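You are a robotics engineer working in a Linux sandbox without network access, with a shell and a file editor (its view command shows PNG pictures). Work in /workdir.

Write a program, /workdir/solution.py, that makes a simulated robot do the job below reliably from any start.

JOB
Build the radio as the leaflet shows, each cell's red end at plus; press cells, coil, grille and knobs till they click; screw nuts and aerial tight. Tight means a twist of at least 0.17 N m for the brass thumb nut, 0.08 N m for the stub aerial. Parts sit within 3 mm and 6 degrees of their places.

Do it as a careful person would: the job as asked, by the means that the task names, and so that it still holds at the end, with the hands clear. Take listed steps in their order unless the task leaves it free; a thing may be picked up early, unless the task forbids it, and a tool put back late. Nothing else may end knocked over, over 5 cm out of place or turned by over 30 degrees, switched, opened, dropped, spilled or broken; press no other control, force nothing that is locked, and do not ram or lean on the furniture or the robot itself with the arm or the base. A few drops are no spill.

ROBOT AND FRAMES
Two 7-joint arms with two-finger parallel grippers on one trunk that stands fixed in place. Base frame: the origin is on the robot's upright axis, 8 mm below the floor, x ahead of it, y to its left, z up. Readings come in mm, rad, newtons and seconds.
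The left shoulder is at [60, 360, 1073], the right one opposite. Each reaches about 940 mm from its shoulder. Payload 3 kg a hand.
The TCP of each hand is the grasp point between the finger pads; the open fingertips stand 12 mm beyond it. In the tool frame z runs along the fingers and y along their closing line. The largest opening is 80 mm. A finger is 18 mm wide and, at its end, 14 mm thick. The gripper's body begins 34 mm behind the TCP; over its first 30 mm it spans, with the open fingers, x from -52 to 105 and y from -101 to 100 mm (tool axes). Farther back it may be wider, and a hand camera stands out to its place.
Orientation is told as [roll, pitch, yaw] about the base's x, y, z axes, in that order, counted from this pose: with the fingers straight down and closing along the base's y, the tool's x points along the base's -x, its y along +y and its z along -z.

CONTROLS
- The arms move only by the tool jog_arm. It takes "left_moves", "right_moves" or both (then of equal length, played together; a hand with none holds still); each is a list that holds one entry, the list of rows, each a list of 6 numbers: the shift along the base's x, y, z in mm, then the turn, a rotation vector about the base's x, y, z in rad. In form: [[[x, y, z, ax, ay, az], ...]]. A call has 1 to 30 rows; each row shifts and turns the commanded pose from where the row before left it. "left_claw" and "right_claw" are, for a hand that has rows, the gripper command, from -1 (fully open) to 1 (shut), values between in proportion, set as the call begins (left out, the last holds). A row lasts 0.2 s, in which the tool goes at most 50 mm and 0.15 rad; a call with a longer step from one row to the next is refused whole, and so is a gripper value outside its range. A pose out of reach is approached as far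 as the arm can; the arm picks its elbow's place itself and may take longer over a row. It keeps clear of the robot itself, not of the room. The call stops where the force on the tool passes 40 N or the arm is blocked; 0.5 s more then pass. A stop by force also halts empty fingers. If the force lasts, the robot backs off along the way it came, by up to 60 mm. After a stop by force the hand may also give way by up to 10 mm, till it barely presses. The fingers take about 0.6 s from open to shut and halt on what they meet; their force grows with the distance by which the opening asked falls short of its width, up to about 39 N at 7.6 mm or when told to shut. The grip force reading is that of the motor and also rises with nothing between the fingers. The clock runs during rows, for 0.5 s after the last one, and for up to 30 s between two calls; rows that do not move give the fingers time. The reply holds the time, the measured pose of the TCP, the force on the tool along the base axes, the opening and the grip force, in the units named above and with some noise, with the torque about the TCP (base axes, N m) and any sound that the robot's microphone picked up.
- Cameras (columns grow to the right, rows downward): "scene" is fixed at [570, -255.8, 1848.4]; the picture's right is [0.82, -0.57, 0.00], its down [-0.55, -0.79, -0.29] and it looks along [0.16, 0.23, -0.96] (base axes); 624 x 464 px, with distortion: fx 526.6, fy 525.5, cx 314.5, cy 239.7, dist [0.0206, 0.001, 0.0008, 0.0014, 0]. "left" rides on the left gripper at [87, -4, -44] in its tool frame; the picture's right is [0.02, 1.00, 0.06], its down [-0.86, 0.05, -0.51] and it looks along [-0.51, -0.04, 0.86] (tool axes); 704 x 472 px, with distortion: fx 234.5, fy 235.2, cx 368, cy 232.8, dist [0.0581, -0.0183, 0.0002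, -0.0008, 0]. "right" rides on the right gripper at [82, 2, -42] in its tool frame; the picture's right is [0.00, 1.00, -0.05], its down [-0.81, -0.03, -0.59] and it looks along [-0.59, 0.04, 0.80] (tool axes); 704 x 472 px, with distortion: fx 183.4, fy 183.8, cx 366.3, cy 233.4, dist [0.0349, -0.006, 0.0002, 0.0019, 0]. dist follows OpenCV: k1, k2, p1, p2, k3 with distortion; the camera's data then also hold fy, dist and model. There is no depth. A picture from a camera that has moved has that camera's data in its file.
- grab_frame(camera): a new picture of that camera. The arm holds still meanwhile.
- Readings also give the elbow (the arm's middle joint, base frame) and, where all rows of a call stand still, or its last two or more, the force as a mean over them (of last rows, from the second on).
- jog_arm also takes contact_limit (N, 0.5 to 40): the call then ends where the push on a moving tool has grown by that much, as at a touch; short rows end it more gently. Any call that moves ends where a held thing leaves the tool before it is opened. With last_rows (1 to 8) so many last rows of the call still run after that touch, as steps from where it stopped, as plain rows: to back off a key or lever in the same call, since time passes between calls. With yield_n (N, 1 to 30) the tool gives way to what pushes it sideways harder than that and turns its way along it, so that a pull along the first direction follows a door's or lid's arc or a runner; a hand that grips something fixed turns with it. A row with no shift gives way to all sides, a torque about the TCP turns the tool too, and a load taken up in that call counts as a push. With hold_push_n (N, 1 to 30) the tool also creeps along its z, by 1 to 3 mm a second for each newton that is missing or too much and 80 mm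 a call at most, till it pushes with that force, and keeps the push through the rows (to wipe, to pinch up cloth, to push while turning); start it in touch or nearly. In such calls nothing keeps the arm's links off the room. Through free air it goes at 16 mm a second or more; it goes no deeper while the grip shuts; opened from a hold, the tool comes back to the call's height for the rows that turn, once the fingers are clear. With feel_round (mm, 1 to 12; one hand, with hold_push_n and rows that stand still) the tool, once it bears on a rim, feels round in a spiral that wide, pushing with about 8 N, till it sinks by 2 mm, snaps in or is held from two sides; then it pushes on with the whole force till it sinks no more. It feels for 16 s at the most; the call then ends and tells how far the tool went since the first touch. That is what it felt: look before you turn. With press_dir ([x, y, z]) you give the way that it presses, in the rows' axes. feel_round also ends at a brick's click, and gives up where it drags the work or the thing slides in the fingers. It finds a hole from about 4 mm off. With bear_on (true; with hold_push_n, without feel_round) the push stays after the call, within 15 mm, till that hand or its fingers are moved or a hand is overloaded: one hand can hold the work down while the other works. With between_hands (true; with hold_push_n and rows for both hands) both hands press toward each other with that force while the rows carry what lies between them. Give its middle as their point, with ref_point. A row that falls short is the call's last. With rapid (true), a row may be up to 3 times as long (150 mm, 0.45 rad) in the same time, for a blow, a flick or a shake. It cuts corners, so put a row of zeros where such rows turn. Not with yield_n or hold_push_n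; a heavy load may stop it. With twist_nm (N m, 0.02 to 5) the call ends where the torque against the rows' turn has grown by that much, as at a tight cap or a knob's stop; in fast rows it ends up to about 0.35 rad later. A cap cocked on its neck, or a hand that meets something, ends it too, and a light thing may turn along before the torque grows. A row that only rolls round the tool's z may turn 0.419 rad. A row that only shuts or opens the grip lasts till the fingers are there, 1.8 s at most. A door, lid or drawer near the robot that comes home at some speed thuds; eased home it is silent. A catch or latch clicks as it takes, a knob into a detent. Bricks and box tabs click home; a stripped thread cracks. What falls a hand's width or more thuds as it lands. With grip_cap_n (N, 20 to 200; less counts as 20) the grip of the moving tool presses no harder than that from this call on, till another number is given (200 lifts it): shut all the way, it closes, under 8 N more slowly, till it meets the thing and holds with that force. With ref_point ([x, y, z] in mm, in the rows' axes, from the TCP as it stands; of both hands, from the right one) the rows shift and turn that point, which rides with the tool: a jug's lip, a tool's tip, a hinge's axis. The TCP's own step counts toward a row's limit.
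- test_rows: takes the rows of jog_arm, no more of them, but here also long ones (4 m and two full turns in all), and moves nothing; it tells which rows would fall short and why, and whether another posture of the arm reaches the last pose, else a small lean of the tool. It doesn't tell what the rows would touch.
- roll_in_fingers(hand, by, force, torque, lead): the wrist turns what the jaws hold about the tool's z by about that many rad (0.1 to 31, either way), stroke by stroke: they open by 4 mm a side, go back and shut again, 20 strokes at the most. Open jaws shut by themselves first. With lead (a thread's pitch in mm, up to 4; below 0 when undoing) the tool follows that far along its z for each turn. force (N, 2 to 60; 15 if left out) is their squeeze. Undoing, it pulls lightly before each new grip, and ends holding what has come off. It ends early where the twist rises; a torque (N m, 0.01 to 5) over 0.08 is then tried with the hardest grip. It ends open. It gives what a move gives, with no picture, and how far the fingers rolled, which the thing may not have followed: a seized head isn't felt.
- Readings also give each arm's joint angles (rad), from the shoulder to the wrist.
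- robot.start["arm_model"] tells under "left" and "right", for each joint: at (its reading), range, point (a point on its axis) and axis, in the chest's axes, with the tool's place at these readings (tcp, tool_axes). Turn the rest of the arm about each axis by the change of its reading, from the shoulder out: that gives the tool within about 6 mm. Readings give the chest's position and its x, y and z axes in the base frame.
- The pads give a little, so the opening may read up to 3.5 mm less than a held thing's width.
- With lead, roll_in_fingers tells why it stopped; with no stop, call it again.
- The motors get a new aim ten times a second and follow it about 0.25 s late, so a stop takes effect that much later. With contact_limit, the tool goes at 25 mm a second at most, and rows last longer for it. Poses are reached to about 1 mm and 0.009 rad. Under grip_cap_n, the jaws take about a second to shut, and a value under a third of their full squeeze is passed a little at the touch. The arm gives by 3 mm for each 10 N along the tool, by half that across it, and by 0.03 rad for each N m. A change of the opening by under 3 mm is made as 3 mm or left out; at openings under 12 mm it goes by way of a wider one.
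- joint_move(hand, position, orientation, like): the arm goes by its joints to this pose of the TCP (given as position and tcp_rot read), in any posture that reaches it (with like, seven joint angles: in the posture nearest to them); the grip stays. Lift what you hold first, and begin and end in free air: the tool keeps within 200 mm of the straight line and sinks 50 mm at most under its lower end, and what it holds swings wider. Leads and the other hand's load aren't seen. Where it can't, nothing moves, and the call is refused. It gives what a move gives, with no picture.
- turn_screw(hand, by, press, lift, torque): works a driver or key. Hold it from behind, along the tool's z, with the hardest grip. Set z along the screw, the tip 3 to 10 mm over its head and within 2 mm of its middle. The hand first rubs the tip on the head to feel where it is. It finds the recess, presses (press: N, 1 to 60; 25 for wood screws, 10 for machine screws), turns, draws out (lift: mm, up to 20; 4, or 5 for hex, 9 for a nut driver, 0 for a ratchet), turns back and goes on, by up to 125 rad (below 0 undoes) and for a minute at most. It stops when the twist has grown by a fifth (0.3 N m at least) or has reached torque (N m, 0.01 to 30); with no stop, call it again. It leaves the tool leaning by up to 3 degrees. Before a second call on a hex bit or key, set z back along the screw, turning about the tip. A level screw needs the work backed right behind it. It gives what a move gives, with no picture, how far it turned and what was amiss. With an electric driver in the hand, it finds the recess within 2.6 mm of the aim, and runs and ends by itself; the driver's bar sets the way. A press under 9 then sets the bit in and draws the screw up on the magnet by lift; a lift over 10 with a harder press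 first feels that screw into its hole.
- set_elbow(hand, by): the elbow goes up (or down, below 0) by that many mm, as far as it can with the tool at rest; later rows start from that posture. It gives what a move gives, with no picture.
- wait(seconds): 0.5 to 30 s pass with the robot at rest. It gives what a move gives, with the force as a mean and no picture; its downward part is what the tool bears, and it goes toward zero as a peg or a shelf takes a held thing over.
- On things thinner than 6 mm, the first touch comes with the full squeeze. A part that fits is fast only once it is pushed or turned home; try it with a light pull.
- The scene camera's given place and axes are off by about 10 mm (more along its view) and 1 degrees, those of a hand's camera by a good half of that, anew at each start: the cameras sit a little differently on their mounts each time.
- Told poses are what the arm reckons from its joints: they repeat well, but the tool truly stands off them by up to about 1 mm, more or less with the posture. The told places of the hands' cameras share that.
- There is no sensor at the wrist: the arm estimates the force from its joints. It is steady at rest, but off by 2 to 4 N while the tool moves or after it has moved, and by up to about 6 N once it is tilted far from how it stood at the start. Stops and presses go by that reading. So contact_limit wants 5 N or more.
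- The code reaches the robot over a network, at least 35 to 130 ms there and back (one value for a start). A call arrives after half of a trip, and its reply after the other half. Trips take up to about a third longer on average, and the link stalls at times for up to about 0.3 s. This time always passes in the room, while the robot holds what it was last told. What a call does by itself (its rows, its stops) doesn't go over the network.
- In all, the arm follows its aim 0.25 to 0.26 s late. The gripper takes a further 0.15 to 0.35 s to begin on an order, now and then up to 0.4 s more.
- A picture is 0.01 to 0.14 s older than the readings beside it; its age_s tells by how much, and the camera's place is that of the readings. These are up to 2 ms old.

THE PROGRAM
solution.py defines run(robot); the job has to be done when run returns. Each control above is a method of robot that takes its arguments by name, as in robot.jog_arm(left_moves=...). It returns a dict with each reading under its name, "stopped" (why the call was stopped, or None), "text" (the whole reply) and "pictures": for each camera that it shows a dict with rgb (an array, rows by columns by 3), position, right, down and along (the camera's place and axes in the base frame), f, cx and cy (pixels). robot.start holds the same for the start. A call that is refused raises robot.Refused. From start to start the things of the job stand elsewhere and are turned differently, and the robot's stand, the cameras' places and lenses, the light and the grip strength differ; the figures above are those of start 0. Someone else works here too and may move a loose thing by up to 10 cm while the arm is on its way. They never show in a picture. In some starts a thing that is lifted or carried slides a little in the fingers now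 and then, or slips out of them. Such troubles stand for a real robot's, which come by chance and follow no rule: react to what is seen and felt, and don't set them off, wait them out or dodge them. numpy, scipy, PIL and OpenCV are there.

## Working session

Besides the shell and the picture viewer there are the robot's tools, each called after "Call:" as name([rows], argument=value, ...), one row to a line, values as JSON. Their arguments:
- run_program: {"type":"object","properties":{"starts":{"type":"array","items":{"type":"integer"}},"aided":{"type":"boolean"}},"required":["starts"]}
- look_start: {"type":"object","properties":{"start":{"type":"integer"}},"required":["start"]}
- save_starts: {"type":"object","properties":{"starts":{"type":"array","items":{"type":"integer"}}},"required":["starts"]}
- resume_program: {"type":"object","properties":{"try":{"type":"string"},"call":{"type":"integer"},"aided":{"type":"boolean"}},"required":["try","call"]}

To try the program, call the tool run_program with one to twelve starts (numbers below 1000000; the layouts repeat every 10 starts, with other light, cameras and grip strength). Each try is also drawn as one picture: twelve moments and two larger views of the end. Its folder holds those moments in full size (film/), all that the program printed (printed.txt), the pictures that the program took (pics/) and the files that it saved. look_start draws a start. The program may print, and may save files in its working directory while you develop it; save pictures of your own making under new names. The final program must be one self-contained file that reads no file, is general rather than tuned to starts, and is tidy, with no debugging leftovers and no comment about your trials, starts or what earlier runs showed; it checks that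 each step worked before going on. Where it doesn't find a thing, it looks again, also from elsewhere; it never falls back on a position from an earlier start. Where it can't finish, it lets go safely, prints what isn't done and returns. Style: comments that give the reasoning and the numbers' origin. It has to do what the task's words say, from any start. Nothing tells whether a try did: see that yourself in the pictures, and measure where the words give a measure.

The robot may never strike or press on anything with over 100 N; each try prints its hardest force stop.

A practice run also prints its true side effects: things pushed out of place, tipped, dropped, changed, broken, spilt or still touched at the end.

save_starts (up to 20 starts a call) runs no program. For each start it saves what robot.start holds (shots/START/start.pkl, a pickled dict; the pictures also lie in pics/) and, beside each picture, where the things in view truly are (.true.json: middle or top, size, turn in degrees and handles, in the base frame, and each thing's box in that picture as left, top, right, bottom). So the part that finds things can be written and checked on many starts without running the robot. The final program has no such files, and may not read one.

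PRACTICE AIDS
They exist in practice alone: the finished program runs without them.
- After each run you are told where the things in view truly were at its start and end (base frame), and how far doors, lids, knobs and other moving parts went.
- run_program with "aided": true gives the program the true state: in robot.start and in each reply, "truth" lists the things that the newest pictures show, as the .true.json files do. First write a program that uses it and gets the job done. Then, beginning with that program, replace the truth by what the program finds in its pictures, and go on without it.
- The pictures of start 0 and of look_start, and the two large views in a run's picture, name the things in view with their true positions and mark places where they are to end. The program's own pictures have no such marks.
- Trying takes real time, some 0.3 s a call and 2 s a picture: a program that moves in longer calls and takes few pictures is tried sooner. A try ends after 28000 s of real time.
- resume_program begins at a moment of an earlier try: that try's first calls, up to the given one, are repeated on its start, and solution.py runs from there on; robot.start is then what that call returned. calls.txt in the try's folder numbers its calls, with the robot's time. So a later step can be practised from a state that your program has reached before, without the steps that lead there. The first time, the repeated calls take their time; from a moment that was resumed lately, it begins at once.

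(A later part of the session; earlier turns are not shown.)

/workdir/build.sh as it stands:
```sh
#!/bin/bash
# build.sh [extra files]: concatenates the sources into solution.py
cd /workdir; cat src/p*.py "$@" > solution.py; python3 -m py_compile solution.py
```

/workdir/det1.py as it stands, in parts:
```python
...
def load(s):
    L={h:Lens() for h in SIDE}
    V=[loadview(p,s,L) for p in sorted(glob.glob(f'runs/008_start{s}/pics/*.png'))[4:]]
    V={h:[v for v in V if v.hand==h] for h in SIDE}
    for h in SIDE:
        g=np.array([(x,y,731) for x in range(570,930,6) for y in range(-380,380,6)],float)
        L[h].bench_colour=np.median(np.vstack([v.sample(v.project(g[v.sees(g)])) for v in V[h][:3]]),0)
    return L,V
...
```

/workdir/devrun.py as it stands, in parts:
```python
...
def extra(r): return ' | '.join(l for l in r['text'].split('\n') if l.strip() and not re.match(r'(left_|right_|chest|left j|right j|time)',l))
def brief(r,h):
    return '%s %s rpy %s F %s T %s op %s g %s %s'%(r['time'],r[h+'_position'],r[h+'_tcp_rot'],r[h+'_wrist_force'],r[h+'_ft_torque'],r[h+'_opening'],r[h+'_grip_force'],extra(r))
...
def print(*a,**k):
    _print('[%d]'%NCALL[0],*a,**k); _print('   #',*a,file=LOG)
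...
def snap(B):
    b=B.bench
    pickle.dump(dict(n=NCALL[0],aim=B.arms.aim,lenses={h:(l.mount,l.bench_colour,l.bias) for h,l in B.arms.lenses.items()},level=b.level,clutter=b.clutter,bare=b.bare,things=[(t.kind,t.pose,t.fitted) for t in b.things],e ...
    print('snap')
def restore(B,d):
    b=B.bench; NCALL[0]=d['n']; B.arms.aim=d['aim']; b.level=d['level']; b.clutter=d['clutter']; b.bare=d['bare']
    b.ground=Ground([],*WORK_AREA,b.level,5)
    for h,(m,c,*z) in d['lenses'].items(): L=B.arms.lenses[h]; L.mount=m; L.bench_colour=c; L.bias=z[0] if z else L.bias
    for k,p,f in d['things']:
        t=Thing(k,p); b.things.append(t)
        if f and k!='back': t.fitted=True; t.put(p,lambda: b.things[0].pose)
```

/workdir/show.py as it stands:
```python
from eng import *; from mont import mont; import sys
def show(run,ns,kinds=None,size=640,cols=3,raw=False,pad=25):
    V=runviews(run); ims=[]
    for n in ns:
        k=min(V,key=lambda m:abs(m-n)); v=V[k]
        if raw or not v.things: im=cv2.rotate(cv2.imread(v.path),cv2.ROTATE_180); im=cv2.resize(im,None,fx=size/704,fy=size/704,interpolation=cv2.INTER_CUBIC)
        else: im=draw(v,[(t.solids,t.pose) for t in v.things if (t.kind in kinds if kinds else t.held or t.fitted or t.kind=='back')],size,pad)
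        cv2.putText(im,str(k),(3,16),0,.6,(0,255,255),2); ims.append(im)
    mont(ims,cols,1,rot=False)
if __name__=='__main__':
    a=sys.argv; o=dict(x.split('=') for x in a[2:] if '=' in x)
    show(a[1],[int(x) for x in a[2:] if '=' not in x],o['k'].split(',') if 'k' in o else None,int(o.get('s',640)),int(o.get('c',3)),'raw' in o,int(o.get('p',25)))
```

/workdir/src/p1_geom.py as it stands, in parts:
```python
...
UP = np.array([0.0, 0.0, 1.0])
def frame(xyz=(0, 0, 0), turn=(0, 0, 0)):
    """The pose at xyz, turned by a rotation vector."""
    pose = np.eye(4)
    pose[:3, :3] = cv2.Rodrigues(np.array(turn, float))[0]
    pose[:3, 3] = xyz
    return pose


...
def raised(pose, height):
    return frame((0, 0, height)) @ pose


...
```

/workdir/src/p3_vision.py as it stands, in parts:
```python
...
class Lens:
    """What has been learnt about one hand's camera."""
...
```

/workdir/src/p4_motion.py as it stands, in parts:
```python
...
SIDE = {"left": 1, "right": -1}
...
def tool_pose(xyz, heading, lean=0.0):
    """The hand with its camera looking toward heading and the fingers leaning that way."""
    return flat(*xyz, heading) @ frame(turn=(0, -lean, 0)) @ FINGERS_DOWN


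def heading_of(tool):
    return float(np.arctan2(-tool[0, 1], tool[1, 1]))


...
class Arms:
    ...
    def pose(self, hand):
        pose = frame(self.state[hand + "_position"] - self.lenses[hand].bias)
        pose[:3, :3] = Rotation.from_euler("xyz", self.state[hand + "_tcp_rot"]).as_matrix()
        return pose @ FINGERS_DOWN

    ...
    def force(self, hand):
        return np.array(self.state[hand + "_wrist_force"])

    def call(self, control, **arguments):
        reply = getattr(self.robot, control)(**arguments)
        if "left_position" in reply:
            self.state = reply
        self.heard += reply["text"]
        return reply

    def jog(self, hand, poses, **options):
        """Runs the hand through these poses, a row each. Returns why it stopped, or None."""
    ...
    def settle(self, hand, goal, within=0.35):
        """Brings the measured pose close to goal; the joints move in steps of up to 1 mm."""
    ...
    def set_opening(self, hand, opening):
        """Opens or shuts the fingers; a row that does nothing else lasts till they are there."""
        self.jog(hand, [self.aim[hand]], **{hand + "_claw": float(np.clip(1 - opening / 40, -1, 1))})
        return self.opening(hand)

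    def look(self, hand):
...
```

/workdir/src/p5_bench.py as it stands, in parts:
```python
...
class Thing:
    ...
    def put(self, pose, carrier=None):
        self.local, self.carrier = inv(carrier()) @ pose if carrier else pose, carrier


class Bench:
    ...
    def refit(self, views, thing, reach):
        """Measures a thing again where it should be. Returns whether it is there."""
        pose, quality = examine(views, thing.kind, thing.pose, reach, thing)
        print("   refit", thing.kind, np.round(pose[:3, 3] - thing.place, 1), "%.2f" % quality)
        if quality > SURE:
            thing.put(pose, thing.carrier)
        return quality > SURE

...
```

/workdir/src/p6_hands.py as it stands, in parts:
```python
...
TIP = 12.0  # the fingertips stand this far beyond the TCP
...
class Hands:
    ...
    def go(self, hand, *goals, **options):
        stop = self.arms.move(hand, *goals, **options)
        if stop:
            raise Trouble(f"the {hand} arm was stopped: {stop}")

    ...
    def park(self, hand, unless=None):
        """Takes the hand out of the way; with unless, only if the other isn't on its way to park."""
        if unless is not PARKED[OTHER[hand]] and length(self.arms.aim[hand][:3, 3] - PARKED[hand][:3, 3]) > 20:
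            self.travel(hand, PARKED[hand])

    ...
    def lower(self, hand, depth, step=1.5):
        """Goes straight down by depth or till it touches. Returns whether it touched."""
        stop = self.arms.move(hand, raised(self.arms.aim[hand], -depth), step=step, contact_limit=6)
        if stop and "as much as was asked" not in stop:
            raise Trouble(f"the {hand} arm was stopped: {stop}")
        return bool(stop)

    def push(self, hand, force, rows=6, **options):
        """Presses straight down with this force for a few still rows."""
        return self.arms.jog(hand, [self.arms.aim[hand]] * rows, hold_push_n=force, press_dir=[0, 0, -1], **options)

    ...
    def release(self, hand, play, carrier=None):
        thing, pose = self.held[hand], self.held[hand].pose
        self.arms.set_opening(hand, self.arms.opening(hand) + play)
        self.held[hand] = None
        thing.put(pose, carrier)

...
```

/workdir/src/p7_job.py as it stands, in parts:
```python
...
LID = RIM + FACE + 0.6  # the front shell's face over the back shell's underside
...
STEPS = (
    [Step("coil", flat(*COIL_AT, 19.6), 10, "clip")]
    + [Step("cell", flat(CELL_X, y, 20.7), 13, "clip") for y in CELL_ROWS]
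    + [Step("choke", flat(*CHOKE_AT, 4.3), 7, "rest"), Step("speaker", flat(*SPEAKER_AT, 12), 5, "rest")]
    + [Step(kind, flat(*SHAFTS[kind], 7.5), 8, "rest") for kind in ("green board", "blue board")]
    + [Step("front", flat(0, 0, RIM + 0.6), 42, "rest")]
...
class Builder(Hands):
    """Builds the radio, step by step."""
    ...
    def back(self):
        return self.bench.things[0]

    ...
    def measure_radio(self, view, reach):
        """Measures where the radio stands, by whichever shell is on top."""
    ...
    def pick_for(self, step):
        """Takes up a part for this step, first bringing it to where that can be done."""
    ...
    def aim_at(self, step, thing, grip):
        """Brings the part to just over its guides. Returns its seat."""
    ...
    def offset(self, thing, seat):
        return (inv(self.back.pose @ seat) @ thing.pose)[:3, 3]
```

Call:
resume_program(try="012_start3", call=344)

```text
start 3: the program ran to its end; ended at 586 s after 42 calls; force stops 0; side effects: none; picture: runs/014_start3/film.png
truly, at the start (base frame, mm): radio back shell middle [669.0, 46.0, 764.0], turned -90.0 degrees; red choke middle [729.0, -127.0, 749.0], turned 85.0 degrees; round radio speaker middle [776.0, 247.0, 750.0], turned -75.0 degrees; blue radio board middle [767.0, 341.0, 760.0], turned -93.0 degrees; green radio board middle [890.0, 303.0, 760.0], turned -67.0 degrees; radio front shell middle [846.0, -239.0, 757.0], turned -82.0 degrees; copper aerial coil middle [684.0, 348.0, 743.0], turned 101.0 degrees; purple laptop cell middle [556.0, 332.0, 744.0], turned -86.0 degrees; purple laptop cell middle [565.0, 135.0, 744.0], turned 80.0 degrees; brass thumb nut middle [810.0, -52.0, 743.0], turned -110.0 degrees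; brass thumb nut middle [627.0, -225.0, 743.0], turned -41.0 degrees; black speaker grille middle [817.0, 184.0, 743.0], turned -64.0 degrees; red radio knob middle [634.0, -152.0, 744.0], turned -97.0 degrees; white radio knob middle [670.0, 250.0, 744.0], turned -95.0 degrees; stub aerial middle [632.0, -297.0, 770.0], turned -121.0 degrees; porcelain lamp holder middle [697.0, 588.0, 750.0], turned -142.0 degrees
truly, at the end (base frame, mm): radio back shell middle [671.0, 45.0, 764.0], turned -89.0 degrees; round radio speaker middle [671.0, 107.0, 762.0], turned -44.0 degrees; blue radio board middle [635.0, 32.0, 768.0], turned -89.0 degrees; green radio board middle [635.0, -34.0, 768.0], turned -88.0 degrees; radio front shell middle [671.0, 46.0, 773.0], turned -89.0 degrees; brass thumb nut middle [810.0, -52.0, 743.0], turned -110.0 degrees; brass thumb nut middle [618.0, 146.0, 790.0], turned -22.0 degrees; black speaker grille middle [817.0, 184.0, 743.0], turned -64.0 degrees; red radio knob middle [634.0, -152.0, 744.0], turned -97.0 degrees; white radio knob middle [670.0, 250.0, 744.0], turned -95.0 degrees; stub aerial middle [632.0, -297.0, 770.0], turned -121.0 degrees; round silver motor middle [633.0, -593.0, 762.0], turned -147.0 degrees; teal block battery middle [681.0, -522.0, 759.0], turned -20.0 degrees; porcelain lamp holder middle [697.0, 588.0, 750.0], turned -142.0 degrees; white phone charger middle [746.0, -537.0, 749.0], turned -71.0 degrees; porcelain lamp holder middle [710.0, 687.0, 750.0], turned -83.0 degrees
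[344] plan nut right 2.8 ['left', 'right']
[348]    refit nut [-0.   0.1  0.2] 0.82
[351]    refit nut [-0.2 -0.3  0.3] 0.82
[351]    refit nut [ 0.1  0.1 -0.1] 0.84
[356]   took nut right width 25 opening 23.7 grip 27.7
[361]   hold [-0.03  0.01  0.12] [ 0. -0. -0.] [0.87 0.87 0.87]
[361]   radio [0.55 0.28 0.54] 0.88
[366] hover [ 0.1  0.3 15.8]
[367] lower True [ 0.  -0.2 11.5]
[368] push None [ 0.1 -0.1 11.2] [ 0.9 -3.3  5.1]
[371] -4.5 489.5 [617.6, 146.9, 802.4] rpy [0.007, -0.005, 1.579] F [-0.6, -2.3, -0.8] T [0.11, -0.04, -0.02] op 35.8 g 0.1 fingers rolled: 6.283 | strokes: 4 None
[374] -0.7 518.5 [617.5, 146.7, 801.7] rpy [0.007, -0.002, 1.58] F [0.7, -2.2, -0.9] T [0.32, 0.2, -0.03] op 35.8 g 0.1 fingers rolled: 6.283 | strokes: 4 None
[377] -1.4 547.4 [617.8, 147.3, 800.3] rpy [0.014, 0.003, 1.576] F [0.6, -2.0, 0.2] T [0.17, 0.08, 0.01] op 35.8 g 0.2 fingers rolled: 6.283 | strokes: 4 None
[380] -1.3 576.4 [617.5, 147.4, 799.1] rpy [0.026, 0.007, 1.571] F [0.4, -1.7, 0.3] T [0.19, -0.1, 0.01] op 35.8 g 0.1 fingers rolled: 6.283 | strokes: 4 None
[385] snap
```

```bash
cd /workdir && python3 show.py 014 370 373 376 379 382 385 raw=1 s=1400 c=3; python3 - <<'E'
import cv2,numpy as np
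im=cv2.imread('/workdir/v/a.png'); H,W=im.shape[:2]; h,w=H//2,W//3
T=[im[r*h+100:r*h+600,c*w+400:c*w+1000] for r in (0,1) for c in range(3)]
cv2.imwrite('/workdir/v/a.png',np.vstack([np.hstack(T[:3]),np.hstack(T[3:])]))
E
```

```text
(no output)
```

View /workdir/v/a.png

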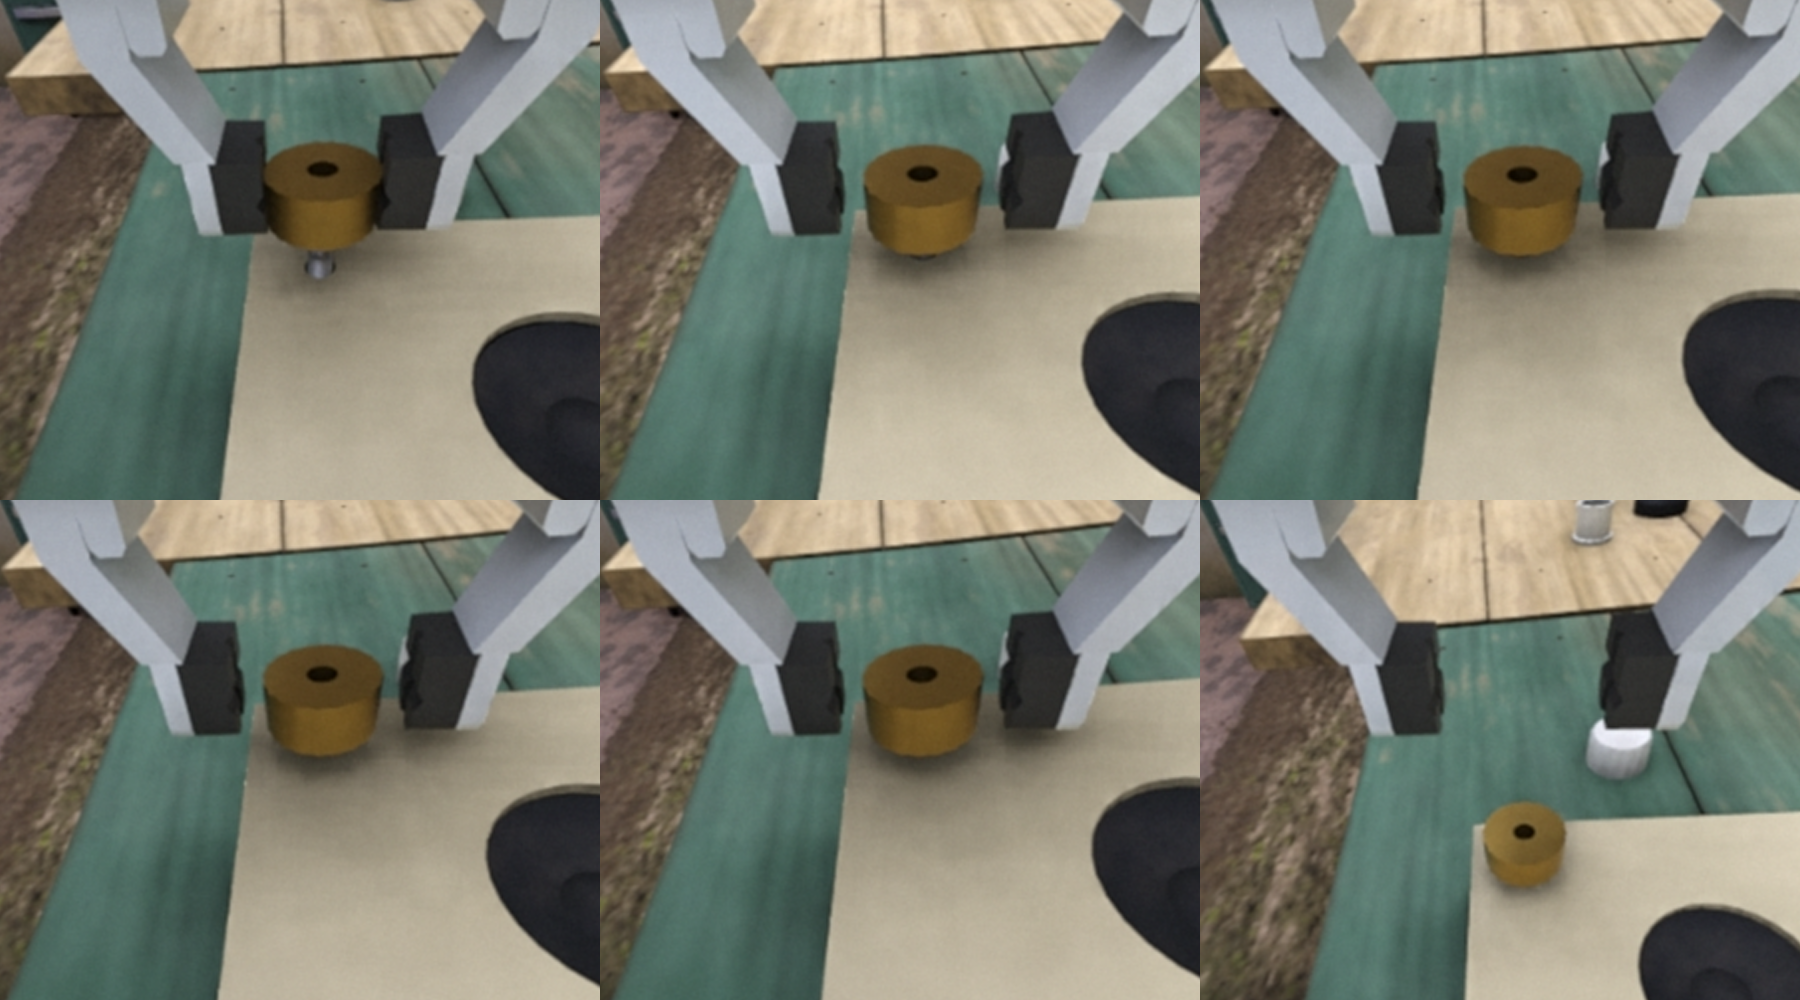

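```bash
cd /workdir && cat > ex5.py <<'E'
def run(robot):
    B=Builder(robot); A,b=B.arms,B.bench
    restore(B,pickle.load(open('/workdir/runs/014_start3/snap0385.pkl','rb'))); h='right'; A.aim[h]=A.pose(h)
    B.go(h,tool_pose(A.pose(h)[:3,3],heading_of(A.pose(h))))
    for k,(by,tq) in enumerate(((31,0.22),(31,0.22),(3,0.3),(3,0.4),(3,0.6))):
        z=A.pose(h)[2,3]
        r=A.call('roll_in_fingers',hand=h,by=by,lead=1.0,torque=tq)
        print(round(A.pose(h)[2,3]-z,1),brief(r,h),r['stopped'],[k for k in r if not k.startswith(('left','right'))]); A.aim[h]=A.pose(h)
    B.go(h,raised(A.aim[h],50)); v=b.look(h)
E
./build.sh devrun.py ex5.py
```

```text
(no output)
```

Call:
resume_program(try="014_start3", call=382)

```text
start 3: the program ran to its end; ended at 754 s after 9 calls; force stops 0; side effects: none; picture: runs/015_start3/film.png
truly, at the start (base frame, mm): radio back shell middle [669.0, 46.0, 764.0], turned -90.0 degrees; red choke middle [729.0, -127.0, 749.0], turned 85.0 degrees; round radio speaker middle [776.0, 247.0, 750.0], turned -75.0 degrees; blue radio board middle [767.0, 341.0, 760.0], turned -93.0 degrees; green radio board middle [890.0, 303.0, 760.0], turned -67.0 degrees; radio front shell middle [846.0, -239.0, 757.0], turned -82.0 degrees; copper aerial coil middle [684.0, 348.0, 743.0], turned 101.0 degrees; purple laptop cell middle [556.0, 332.0, 744.0], turned -86.0 degrees; purple laptop cell middle [565.0, 135.0, 744.0], turned 80.0 degrees; brass thumb nut middle [810.0, -52.0, 743.0], turned -110.0 degrees; brass thumb nut middle [627.0, -225.0, 743.0], turned -41.0 degrees; black speaker grille middle [817.0, 184.0, 743.0], turned -64.0 degrees; red radio knob middle [634.0, -152.0, 744.0], turned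 -97.0 degrees; white radio knob middle [670.0, 250.0, 744.0], turned -95.0 degrees; stub aerial middle [632.0, -297.0, 770.0], turned -121.0 degrees; porcelain lamp holder middle [697.0, 588.0, 750.0], turned -142.0 degrees
truly, at the end (base frame, mm): radio back shell middle [670.0, 45.0, 764.0], turned -89.0 degrees; round radio speaker middle [670.0, 107.0, 762.0], turned -44.0 degrees; blue radio board middle [635.0, 32.0, 768.0], turned -89.0 degrees; green radio board middle [635.0, -34.0, 768.0], turned -88.0 degrees; radio front shell middle [671.0, 46.0, 773.0], turned -89.0 degrees; brass thumb nut middle [810.0, -52.0, 743.0], turned -110.0 degrees; brass thumb nut middle [617.0, 146.0, 788.0], turned -40.0 degrees; black speaker grille middle [817.0, 184.0, 743.0], turned -64.0 degrees; red radio knob middle [634.0, -152.0, 744.0], turned -97.0 degrees; white radio knob middle [670.0, 250.0, 744.0], turned -95.0 degrees; stub aerial middle [632.0, -297.0, 770.0], turned -121.0 degrees; porcelain lamp holder middle [697.0, 588.0, 750.0], turned -142.0 degrees; leaflet middle [1051.0, 145.0, 868.0], turned -84.0 degrees; porcelain lamp holder middle [710.0, 687.0, 750.0], turned -83.0 degrees
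[387] -1.6 634.8 [616.2, 146.7, 797.2] rpy [0.0, 0.014, 1.41] F [-0.8, -2.3, 0.1] T [0.16, -0.03, 0.0] op 35.8 g 0.1 fingers rolled: 12.287 | strokes: 7 | stopped: the twist at the wrist rose to the torque asked for the twist at the wrist rose to the torque asked for ['stopped', 'text', 'time', 'chest position', 'chest axes', 'fingers rolled', 'strokes', 'pictures']
[388] -0.3 691.0 [616.1, 146.9, 796.9] rpy [0.01, 0.002, 1.889] F [-0.1, -1.2, 0.4] T [0.21, -0.07, -0.01] op 36.2 g 0.1 fingers rolled: 5.829 | strokes: 8 | stopped: the twist at the wrist rose to the torque asked for the twist at the wrist rose to the torque asked for ['stopped', 'text', 'time', 'chest position', 'chest axes', 'fingers rolled', 'strokes', 'pictures']
[389] -0.2 702.0 [615.7, 147.3, 796.7] rpy [-0.011, 0.003, -1.107] F [0.2, -2.2, -0.2] T [0.36, 0.12, -0.1] op 38.4 g 0.0 fingers rolled: 3.002 | strokes: 2 None ['stopped', 'text', 'time', 'chest position', 'chest axes', 'fingers rolled', 'strokes', 'pictures']
[390] 0.1 727.8 [616.0, 146.1, 796.8] rpy [-0.014, 0.005, -0.96] F [-0.2, -1.9, -0.2] T [0.34, 0.01, 0.04] op 36.8 g 0.1 fingers rolled: 3.002 | strokes: 3 None ['stopped', 'text', 'time', 'chest position', 'chest axes', 'fingers rolled', 'strokes', 'pictures']
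[391] 0.3 752.2 [615.7, 146.1, 797.1] rpy [-0.011, 0.004, -1.138] F [0.3, -1.5, -0.2] T [0.17, -0.1, -0.08] op 35.8 g 0.1 fingers rolled: 1.571 | strokes: 3 | stopped: it turns too hard, or the strokes slip, at about 0.48 N m it turns too hard, or the strokes slip, at about 0.48 N m ['stopped', 'text', 'time', 'chest position', 'chest axes', 'fingers rolled', 'strokes', 'pictures']
```

```bash
cd /workdir && cat > ex5.py <<'E'
def run(robot):
    B=Builder(robot); A,b=B.arms,B.bench
    restore(B,pickle.load(open('/workdir/runs/014_start3/snap0385.pkl','rb'))); h='right'; A.aim[h]=A.pose(h)
    def tr(r):
        T=r.get('truth'); T=T['things'] if isinstance(T,dict) else T
        return [(t['yaw'],t['centre'][2]) for t in T if t['name'] in('brass thumb nut','radio back shell') and t['centre'][1]>0] if T else None
    B.go(h,tool_pose(A.pose(h)[:3,3],heading_of(A.pose(h))))
    r=A.call('grab_frame',camera=h); print([t for t in r['truth'] if 'nut' in t['name']] if isinstance(r['truth'],list) else r['truth'].keys())
    r=A.call('roll_in_fingers',hand=h,by=31,lead=1.0,torque=0.25); print(extra(r)[:80],tr(r),r[h+'_tcp_rot']); A.aim[h]=A.pose(h)
    print(tr(A.call('grab_frame',camera=h)))
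    A.jog(h,[A.aim[h]]*3); print('open',A.state[h+'_ft_torque'])
    A.set_opening(h,0); A.jog(h,[A.aim[h]]*3); print('shut',A.state[h+'_ft_torque'],A.state[h+'_grip_force'])
    for k in range(22):
        g=A.aim[h]@frame(turn=(0,0,0.012 if k<6 else 0.04)); A.jog(h,[g]*3); r=A.state
        print(r[h+'_tcp_rot'][2],r[h+'_ft_torque'][2],r[h+'_wrist_force'],tr(r) if k%3 else tr(A.call('grab_frame',camera=h)),extra(r)[:60])
    A.set_opening(h,36)
    B.go(h,raised(A.aim[h],50)); v=b.look(h)
E
./build.sh devrun.py ex5.py
```

```text
(no output)
```

Call:
resume_program(try="014_start3", call=382, aided=true)

```text
start 3: the program ran to its end; ended at 669 s after 41 calls; force stops 0; side effects: none; picture: runs/016_start3/film.png
truly, at the start (base frame, mm): radio back shell middle [669.0, 46.0, 764.0], turned -90.0 degrees; red choke middle [729.0, -127.0, 749.0], turned 85.0 degrees; round radio speaker middle [776.0, 247.0, 750.0], turned -75.0 degrees; blue radio board middle [767.0, 341.0, 760.0], turned -93.0 degrees; green radio board middle [890.0, 303.0, 760.0], turned -67.0 degrees; radio front shell middle [846.0, -239.0, 757.0], turned -82.0 degrees; copper aerial coil middle [684.0, 348.0, 743.0], turned 101.0 degrees; purple laptop cell middle [556.0, 332.0, 744.0], turned -86.0 degrees; purple laptop cell middle [565.0, 135.0, 744.0], turned 80.0 degrees; brass thumb nut middle [810.0, -52.0, 743.0], turned -110.0 degrees; brass thumb nut middle [627.0, -225.0, 743.0], turned -41.0 degrees; black speaker grille middle [817.0, 184.0, 743.0], turned -64.0 degrees; red radio knob middle [634.0, -152.0, 744.0], turned -97.0 degrees; white radio knob middle [670.0, 250.0, 744.0], turned -95.0 degrees; stub aerial middle [632.0, -297.0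, 770.0], turned -121.0 degrees; porcelain lamp holder middle [697.0, 588.0, 750.0], turned -142.0 degrees
truly, at the end (base frame, mm): radio back shell middle [670.0, 45.0, 764.0], turned -89.0 degrees; round radio speaker middle [670.0, 107.0, 762.0], turned -44.0 degrees; radio front shell middle [671.0, 46.0, 773.0], turned -89.0 degrees; brass thumb nut middle [810.0, -52.0, 743.0], turned -110.0 degrees; brass thumb nut middle [617.0, 146.0, 788.0], turned -39.0 degrees; black speaker grille middle [817.0, 184.0, 743.0], turned -64.0 degrees; red radio knob middle [634.0, -152.0, 744.0], turned -97.0 degrees; white radio knob middle [670.0, 250.0, 744.0], turned -95.0 degrees; stub aerial middle [632.0, -297.0, 770.0], turned -121.0 degrees; porcelain lamp holder middle [697.0, 588.0, 750.0], turned -142.0 degrees; leaflet middle [1051.0, 145.0, 868.0], turned -84.0 degrees; porcelain lamp holder middle [710.0, 687.0, 750.0], turned -83.0 degrees
[387] [{'name': 'brass thumb nut', 'centre': [810.0, -52.0, 743.0], 'size': [25.0, 25.0, 15.0], 'yaw': -110.0, 'tilt': 0, 'foot_top_z': [735.0, 750.0]}, {'name': 'brass thumb nut', 'centre': [618.0, 146.0, 790.0], 'size': [25.0, 25.0, 15.0], 'yaw': -22.0, 'tilt': 0, 'foot_top_z': [782.0, 797.0]}]
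[388] fingers rolled: 12.95 | strokes: 7 | stopped: the twist at the wrist rose to the [(-89.0, 764.0), (-34.0, 788.0)] [0.0, 0.009, 2.101]
[389] [(-89.0, 764.0), (-34.0, 788.0)]
[390] open [0.18, -0.11, -0.08]
[392] shut [0.18, -0.15, 0.0] 28.4
[394] 2.096 0.19 [-1.1, -0.8, -1.8] [(-89.0, 764.0), (-34.0, 788.0)] 
[395] 2.084 0.27 [-1.8, -2.5, 0.2] [(-89.0, 764.0), (-35.0, 788.0)] 
[396] 2.074 0.17 [-0.5, -1.9, -0.7] [(-89.0, 764.0), (-36.0, 788.0)] 
[398] 2.063 0.29 [-1.0, -3.1, -0.8] [(-89.0, 764.0), (-36.0, 788.0)] 
[399] 2.052 0.35 [-1.3, -2.9, -0.6] [(-89.0, 764.0), (-37.0, 788.0)] 
[400] 2.04 0.17 [-0.7, -1.6, -1.1] [(-89.0, 764.0), (-37.0, 788.0)] 
[402] 1.997 0.18 [1.0, -1.0, -0.6] [(-89.0, 764.0), (-37.0, 788.0)] 
[403] 1.958 0.22 [0.6, -0.7, -0.9] [(-89.0, 764.0), (-38.0, 788.0)] 
[404] 1.914 0.23 [-1.4, -2.0, -0.1] [(-89.0, 764.0), (-38.0, 788.0)] 
[406] 1.88 0.1 [-0.2, -1.7, -0.5] [(-89.0, 764.0), (-38.0, 788.0)] 
[407] 1.834 0.02 [-0.9, -2.7, 0.6] [(-89.0, 764.0), (-39.0, 788.0)] 
[408] 1.8 -0.1 [-0.2, -2.8, 0.5] [(-89.0, 764.0), (-39.0, 788.0)] 
[410] 1.757 0.15 [-1.1, -2.2, 0.8] [(-89.0, 764.0), (-39.0, 788.0)] 
[411] 1.716 0.01 [0.9, -2.4, 0.5] [(-89.0, 764.0), (-39.0, 788.0)] 
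[412] 1.676 0.02 [0.8, -1.0, -0.5] [(-89.0, 764.0), (-39.0, 788.0)] 
[414] 1.637 0.03 [-0.4, -3.2, -0.2] [(-89.0, 764.0), (-39.0, 788.0)] 
[415] 1.593 -0.15 [0.8, -0.5, -0.9] [(-89.0, 764.0), (-39.0, 788.0)] 
[416] 1.551 0.01 [1.2, -1.4, -1.0] [(-89.0, 764.0), (-39.0, 788.0)] 
[418] 1.512 -0.02 [-0.2, -2.9, 1.0] [(-89.0, 764.0), (-39.0, 788.0)] 
[419] 1.475 -0.09 [-1.6, -0.9, -0.2] [(-89.0, 764.0), (-39.0, 788.0)] 
[420] 1.431 -0.12 [-1.9, -1.9, 1.0] [(-89.0, 764.0), (-39.0, 788.0)] 
[422] 1.388 -0.21 [-0.5, -2.5, 0.5] [(-89.0, 764.0), (-39.0, 788.0)]
```

```bash
cd /workdir && cat > ex5.py <<'E'
def run(robot):
    B=Builder(robot); A,b=B.arms,B.bench
    restore(B,pickle.load(open('/workdir/runs/014_start3/snap0385.pkl','rb'))); h='right'; A.aim[h]=A.pose(h)
    def tr(r):
        return [(t['yaw'],t['centre'][2]) for t in r['truth'] if t['name'] in('brass thumb nut',) and t['centre'][1]>0]
    home=tool_pose(A.pose(h)[:3,3],heading_of(A.pose(h))); B.go(h,home)
    A.call('grab_frame',camera=h)
    for by,f,tq in ((9,15,.08),(2,3,.08),(2,3,.08),(2,3,.08),(2,5,.08),(2,7,.08),(2,10,.08),(2,14,.08),(2,20,.08),(2,28,.08)):
        r=A.call('roll_in_fingers',hand=h,by=by,lead=1.0,force=f,torque=tq); print(f,extra(r)[:100],tr(r),r[h+'_tcp_rot'][2]); A.aim[h]=A.pose(h)
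        B.go(h,tool_pose(np.r_[home[:2,3],A.pose(h)[2,3]],heading_of(home)))
    B.go(h,raised(A.aim[h],50)); v=b.look(h)
E
./build.sh devrun.py ex5.py
```

```text
(no output)
```

Call:
resume_program(try="014_start3", call=382, aided=true)

```text
start 3: the program ran to its end; ended at 736 s after 25 calls; force stops 0; side effects: none; picture: runs/017_start3/film.png
truly, at the start (base frame, mm): radio back shell middle [669.0, 46.0, 764.0], turned -90.0 degrees; red choke middle [729.0, -127.0, 749.0], turned 85.0 degrees; round radio speaker middle [776.0, 247.0, 750.0], turned -75.0 degrees; blue radio board middle [767.0, 341.0, 760.0], turned -93.0 degrees; green radio board middle [890.0, 303.0, 760.0], turned -67.0 degrees; radio front shell middle [846.0, -239.0, 757.0], turned -82.0 degrees; copper aerial coil middle [684.0, 348.0, 743.0], turned 101.0 degrees; purple laptop cell middle [556.0, 332.0, 744.0], turned -86.0 degrees; purple laptop cell middle [565.0, 135.0, 744.0], turned 80.0 degrees; brass thumb nut middle [810.0, -52.0, 743.0], turned -110.0 degrees; brass thumb nut middle [627.0, -225.0, 743.0], turned -41.0 degrees; black speaker grille middle [817.0, 184.0, 743.0], turned -64.0 degrees; red radio knob middle [634.0, -152.0, 744.0], turned -97.0 degrees; white radio knob middle [670.0, 250.0, 744.0], turned -95.0 degrees; stub aerial middle [632.0, -297.0, 770.0], turned -121.0 degrees; porcelain lamp holder middle [697.0, 588.0, 750.0], turned -142.0 degrees
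truly, at the end (base frame, mm): radio back shell middle [670.0, 45.0, 764.0], turned -89.0 degrees; round radio speaker middle [670.0, 107.0, 762.0], turned -44.0 degrees; radio front shell middle [671.0, 46.0, 773.0], turned -89.0 degrees; brass thumb nut middle [810.0, -52.0, 743.0], turned -110.0 degrees; brass thumb nut middle [617.0, 146.0, 788.0], turned -25.0 degrees; black speaker grille middle [817.0, 184.0, 743.0], turned -64.0 degrees; red radio knob middle [634.0, -152.0, 744.0], turned -97.0 degrees; white radio knob middle [670.0, 250.0, 744.0], turned -95.0 degrees; stub aerial middle [632.0, -297.0, 770.0], turned -121.0 degrees; porcelain lamp holder middle [697.0, 588.0, 750.0], turned -142.0 degrees; leaflet middle [1051.0, 145.0, 868.0], turned -84.0 degrees; porcelain lamp holder middle [710.0, 687.0, 750.0], turned -83.0 degrees
[388] 15 fingers rolled: 9.006 | strokes: 4 [(-179.0, 788.0)] -1.149
[390] 3 fingers rolled: 2.007 | strokes: 2 [(67.0, 788.0)] -0.429
[392] 3 fingers rolled: 1.414 | strokes: 3 | stopped: the twist at the wrist rose to the torque asked for [(-19.0, 788.0)] 0.075
[394] 3 fingers rolled: 0.017 | strokes: 2 | stopped: the twist at the wrist rose to the torque asked for [(-27.0, 788.0)] 1.506
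[396] 5 fingers rolled: 0.035 | strokes: 2 | stopped: the twist at the wrist rose to the torque asked for [(-27.0, 788.0)] 1.502
[398] 7 fingers rolled: 0.035 | strokes: 2 | stopped: the twist at the wrist rose to the torque asked for [(-28.0, 788.0)] 1.492
[400] 10 fingers rolled: 0.035 | strokes: 2 | stopped: the twist at the wrist rose to the torque asked for [(-28.0, 788.0)] 1.478
[402] 14 fingers rolled: 0.035 | strokes: 2 | stopped: the twist at the wrist rose to the torque asked for [(-24.0, 788.0)] 1.553
[404] 20 fingers rolled: 0.017 | strokes: 2 | stopped: the twist at the wrist rose to the torque asked for [(-24.0, 788.0)] 1.548
[406] 28 fingers rolled: 0.017 | strokes: 2 | stopped: the twist at the wrist rose to the torque asked for [(-25.0, 788.0)] 1.532
```

```bash
cd /workdir && tail -2 runs/016_start3/calls.txt
cat > ex5.py <<'E'
def run(robot):
    B=Builder(robot); A,b=B.arms,B.bench
    restore(B,pickle.load(open('/workdir/runs/014_start3/snap0385.pkl','rb'))); A.aim={h:A.pose(h) for h in SIDE}
    B.measure_radio(b.look('right'),3)
    for i in (9,10,11,12,13):
        step=STEPS[i]; t,g=B.pick_for(step); h=g.hand; seat=B.aim_at(step,t,g); off=lambda: np.round(B.offset(t,seat),1)
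        print('hover',off()); print('lower',B.lower(h,step.entry+5,1.0),off()); print('push',B.push(h,6),off(),A.force(h),extra(A.state))
        b.look(h)
        if step.finish=='screw':
            for k in range(4):
                z=A.pose(h)[2,3]
                r=A.call('roll_in_fingers',hand=h,by=31,lead=1.0,torque=0.3 if i==9 else 0.14)
                print(round(A.pose(h)[2,3]-z,1),extra(r)); A.aim[h]=A.pose(h); b.look(h)
                if r['stopped']: break
            B.held[h]=None; t.put(B.back.pose@seat,B.on_radio)
        else:
            B.release(h,6,B.on_radio); top=t.place+UP*(14.4 if i==10 else 17.6)
            B.go(h,raised(A.aim[h],22)); A.set_opening(h,0)
            tip=lambda: round(A.pose(h)[2,3]-TIP-(B.back.pose@seat)[2,3]-(14.4 if i==10 else 17.6),1)
            print('touch',B.lower(h,30,1.5),tip())
            for f in (6,10,14,18,22,26,30):
                B.push(h,f,rows=8); print(f,tip(),A.force(h),extra(A.state))
                if 'heard' in A.state['text']: break
            t.put(B.back.pose@seat,B.on_radio)
        t.fitted=True
        B.go(h,raised(A.aim[h],70)); v=b.look(h); b.refit([v],t,2); snap(B)
    B.park(h)
E
./build.sh devrun.py ex5.py
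```

```text
422 668.5 s jog_arm
423 668.6 s grab_frame
```

Call:
resume_program(try="016_start3", call=423)

```text
start 3: the program ran to its end; ended at 1221 s after 233 calls; force stops 0; side effects: none; picture: runs/018_start3/film.png
truly, at the start (base frame, mm): radio back shell middle [669.0, 46.0, 764.0], turned -90.0 degrees; red choke middle [729.0, -127.0, 749.0], turned 85.0 degrees; round radio speaker middle [776.0, 247.0, 750.0], turned -75.0 degrees; blue radio board middle [767.0, 341.0, 760.0], turned -93.0 degrees; green radio board middle [890.0, 303.0, 760.0], turned -67.0 degrees; radio front shell middle [846.0, -239.0, 757.0], turned -82.0 degrees; copper aerial coil middle [684.0, 348.0, 743.0], turned 101.0 degrees; purple laptop cell middle [556.0, 332.0, 744.0], turned -86.0 degrees; purple laptop cell middle [565.0, 135.0, 744.0], turned 80.0 degrees; brass thumb nut middle [810.0, -52.0, 743.0], turned -110.0 degrees; brass thumb nut middle [627.0, -225.0, 743.0], turned -41.0 degrees; black speaker grille middle [817.0, 184.0, 743.0], turned -64.0 degrees; red radio knob middle [634.0, -152.0, 744.0], turned -97.0 degrees; white radio knob middle [670.0, 250.0, 744.0], turned -95.0 degrees; stub aerial middle [632.0, -297.0, 770.0], turned -121.0 degrees; porcelain lamp holder middle [697.0, 588.0, 750.0], turned -142.0 degrees
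truly, at the end (base frame, mm): radio back shell middle [671.0, 44.0, 764.0], turned -89.0 degrees; radio front shell middle [672.0, 45.0, 773.0], turned -89.0 degrees; brass thumb nut middle [724.0, -57.0, 788.0], turned 174.0 degrees; brass thumb nut middle [618.0, 146.0, 788.0], turned -39.0 degrees; black speaker grille middle [671.0, 107.0, 785.0], turned -108.0 degrees; red radio knob middle [635.0, 32.0, 790.0], turned -82.0 degrees; white radio knob middle [636.0, -34.0, 790.0], turned -108.0 degrees; stub aerial middle [720.0, 146.0, 817.0], turned -82.0 degrees; round silver motor middle [633.0, -593.0, 762.0], turned -147.0 degrees; teal block battery middle [681.0, -522.0, 759.0], turned -20.0 degrees; porcelain lamp holder middle [697.0, 588.0, 750.0], turned -142.0 degrees; white phone charger middle [746.0, -537.0, 749.0], turned -71.0 degrees
2. ] 0.61
[480] snap
[480] plan red knob right 2.3 ['left', 'right']
[485]    refit red knob [-0.5  0.1 -0. ] 0.79
[488]    refit red knob [ 0.3  0.  -0.1] 0.65
[488]    refit red knob [-0.1 -0.1  0.1] 0.72
[494]   took red knob right width 24 opening 21.8 grip 28.1
[499]   hold [-0.18  0.04  0.01] [-0.     0.001 -0.   ] [0.84 0.84 0.83]
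[499]   radio [ 0.28 -0.07  0.24] 0.90
[505] hover [ 0.5 -0.  15.4]
[506] lower True [ 0.3 -0.1  1.8]
[507] push None [ 0.5 -0.   1.6] [-2.8 -3.9  5.5] 
[513] touch True 1.4
[514] 6 1.3 [-1.  -2.4  5.5] 
[515] 10 1.2 [-3.2 -3.8 10.7] 
[516] 14 1.1 [-4.7 -4.9 14.7] 
[517] 18 1.1 [-6.4 -6.1 18.5] 
[518] 22 1.1 [-7.6 -7.1 22.2] 
[519] 26 0.1 [-8.8 -8.3 26.2] heard: snap
[522]    refit red knob [ 0.3  0.3 -0.2] 0.72
[522] snap
[522] plan white knob left 2.3 ['left', 'right']
[527]    refit white knob [-0.4  0.2  0.4] 0.82
[530]    refit white knob [0.3 0.5 0. ] 0.66
[530]    refit white knob [-0.  -0.2 -0.1] 0.73
[535]   took white knob left width 32 opening 30.7 grip 27.5
[540]   hold [-0.26 -0.04 -0.16] [-0.  0.  0.] [0.72 0.72 0.72]
[540]   radio [-0.2   1.01 -0.56] 0.92
[545] hover [-0.3 -0.2 14.6]
[546] lower True [-0.4 -0.2  2.3]
[547] push None [ 0.2 -0.5  2.2] [-0.7  0.6  5.8] 
[553] touch True 2.5
[554] 6 2.4 [0.2 0.9 5.6] 
[555] 10 2.3 [-1.8  2.4 11.1] 
[556] 14 2.2 [-3.4  1.9 14.7] 
[557] 18 2.1 [-4.9  2.8 18.1] 
[558] 22 1.3 [-6.3  2.7 22.2] heard: snap
[561]    refit white knob [-0.1 -1.9  0.4] 0.53
[561] snap
[561] plan aerial None inf ['left']
[561] shift aerial right [ 633. -296.  735.] -> [ 600. -180.  736.]
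[566]    refit aerial [ 0.1  0.7 -0.3] 0.66
[569]    refit aerial [ 0.3  0.3 -0.2] 0.70
[569]    refit aerial [-0.1 -0.1 -0. ] 0.72
[574]   took aerial right width 11.5 opening 10.6 grip 28.5
[579]   hold [ 0.02 -0.16  0.54] [0.    0.002 0.   ] [0.55 0.55 0.63]
[583] plan aerial left 1.7 ['left']
[588]    refit aerial [-0.9 -0.4 -0.3] 0.75
[591]    refit aerial [ 0.3 -0.3 -0.6] 0.76
[591]    refit aerial [-0.1 -0.1 -0.1] 0.76
[596]   took aerial left width 11.5 opening 10.9 grip 27.8
[601]   hold [ 0.39 -0.09  0.76] [-0.     0.001  0.   ] [0.75 0.74 0.77]
[601]   radio [ 1.17 -1.53  0.02] 0.92
[604] hover [-0.2 -0.1 11.6]
[605] lower True [0.2 0.3 4.1]
[606] push None [0.2 0.3 4.1] [-0.4 -0.7  6. ] 
[609] -2.9 fingers rolled: 18.675 | strokes: 7
[612] 0.5 fingers rolled: 4.747 | strokes: 4 | stopped: the twist at the wrist rose to the torque asked for
[617]    refit aerial [-0.8 -0.4  0.1] 0.69
[617] snap
```

```bash
cd /workdir && sed -n '1,48p' runs/018_start3/printed.txt | grep -v refit | cut -c1-200; grep -n "roll_in" runs/018_start3/log.txt | cut -c1-330
```

```text
[387]   radio [-0.78 -0.06  0.04] 0.95
[387] plan nut None inf ['left', 'right']
[387] shift nut right [810. -51. 736.] -> [ 780. -105.  736.]
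[400]   took nut right width 25 opening 22.7 grip 27.9
[405]   hold [-0.29 -0.21 -0.18] [-0.  0.  0.] [0.83 0.83 0.83]
[409] plan nut right 2.9 ['left', 'right']
[422]   took nut right width 25 opening 22.7 grip 28.1
[426]   hold [-0.19  0.1  -0.09] [0. 0. 0.] [0.87 0.87 0.87]
[426]   radio [-0.16 -0.17  0.1 ] 0.90
[429] hover [-0.1 -0.  16. ]
[430] lower True [ 0.   0.2 11.4]
[431] push None [ 0.1  0.1 11.4] [-2.4 -3.9  4.7] 
[434] -6.9 fingers rolled: 18.675 | strokes: 7
[437] -2.7 fingers rolled: 15.708 | strokes: 6
[440] -1.3 fingers rolled: 4.346 | strokes: 4 | stopped: the twist at the wrist rose to the torque asked for
[445] snap
[445] plan grille left 4.8 ['left', 'right']
[458]   took grille left width 56 opening 54.1 grip 27.9
[463]   hold [-0.57  0.08  0.36] [-0.    -0.015  0.   ] [0.79 0.79 0.8 ]
[463]   radio [ 0.15  0.22 -0.43] 0.88
[466] hover [-0.1 -0.2  8.3]
[467] lower True [-0.2  0.3  4.4]
[468] push None [0.2 0.6 4.2] [-2.4  1.   6. ] 
[474] touch True 6.5
[475] 6 6.3 [ 1.2 -1.2  5.4] 
[476] 10 6.1 [-1.2 -0.8 10.7] 
[477] 14 5.0 [-4.2  1.5 13.4] heard: snap
[480] snap
[480] plan red knob right 2.3 ['left', 'right']
[494]   took red knob right width 24 opening 21.8 grip 28.1
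[499]   hold [-0.18  0.04  0.01] [-0.     0.001 -0.   ] [0.84 0.84 0.83]
[499]   radio [ 0.28 -0.07  0.24] 0.90
[505] hover [ 0.5 -0.  15.4]
[506] lower True [ 0.3 -0.1  1.8]
67:434 roll_in_fingers right  {'hand': 'right', 'by': 31, 'lead': 1.0, 'torque': 0.3} -> 784.0 [723.9, -56.6, 801.5] rpy [-0.007, 0.012, -1.66] F [-0.4, -1.7, 0.1] T [0.2, -0.02, -0.12] op 35.8 g 0.2 fingers rolled: 18.675 | strokes: 7
71:437 roll_in_fingers right  {'hand': 'right', 'by': 31, 'lead': 1.0, 'torque': 0.3} -> 845.0 [723.0, -56.9, 798.8] rpy [0.0, 0.01, -1.674] F [-0.4, -0.8, 0.7] T [0.15, -0.21, 0.02] op 35.8 g 0.1 fingers rolled: 15.708 | strokes: 6
75:440 roll_in_fingers right  {'hand': 'right', 'by': 31, 'lead': 1.0, 'torque': 0.3} -> 880.8 [723.2, -56.1, 797.5] rpy [0.012, -0.011, 0.871] F [0.4, -0.7, 0.6] T [0.03, 0.0, -0.05] op 35.8 g 0.1 fingers rolled: 4.346 | strokes: 4 | stopped: the twist at the wrist rose to the torque asked for
317:609 roll_in_fingers left  {'hand': 'left', 'by': 31, 'lead': 1.0, 'torque': 0.14} -> 1174.8 [720.3, 147.6, 824.5] rpy [-0.005, 0.002, 2.281] F [1.7, -1.4, -0.5] T [0.07, 0.17, -0.12] op 18.9 g 0.0 fingers rolled: 18.675 | strokes: 7
321:612 roll_in_fingers left  {'hand': 'left', 'by': 31, 'lead': 1.0, 'torque': 0.14} -> 1213.6 [721.4, 147.4, 825.1] rpy [0.0, 0.009, -2.66] F [1.0, -0.4, 0.0] T [-0.12, 0.22, 0.08] op 18.9 g 0.1 fingers rolled: 4.747 | strokes: 4 | stopped: the twist at the wrist rose to the torque asked for
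```

View /workdir/runs/018_start3/film.png

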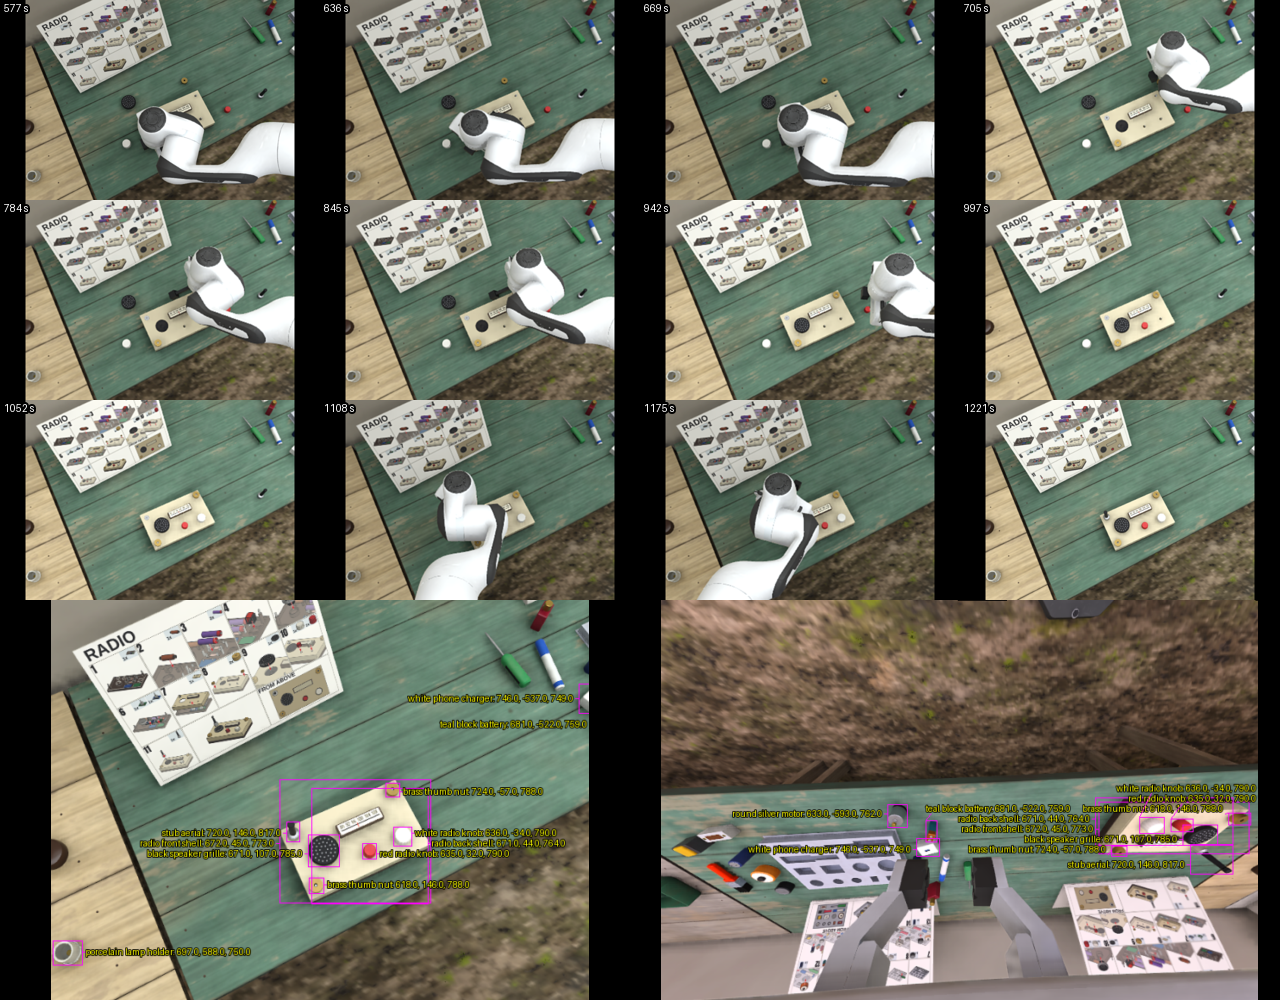

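```bash
cd /workdir
cat > ex5.py <<'E'
def run(robot):
    B=Builder(robot); A,b=B.arms,B.bench
    h='right'; A.aim={h:A.pose(h) for h in SIDE}; home=A.pose(h)
    for d in ((0,0),(1.5,0),(0,-2.5),(-2,2)):
        B.go(h,raised(A.aim[h],12)); g=frame((*d,3))@home; B.go(h,g); A.settle(h,g)
        B.lower(h,10,1); p0=A.pose(h)[:3,3]-home[:3,3]; t=A.state['time']
        s=B.push(h,8,rows=3,feel_round=3); print(d,np.round(p0,1),np.round(A.pose(h)[:3,3]-home[:3,3],1),round(A.state['time']-t,1),A.force(h),s,'|',extra(A.state))
E
./build.sh devrun.py ex5.py
```

```text
(no output)
```

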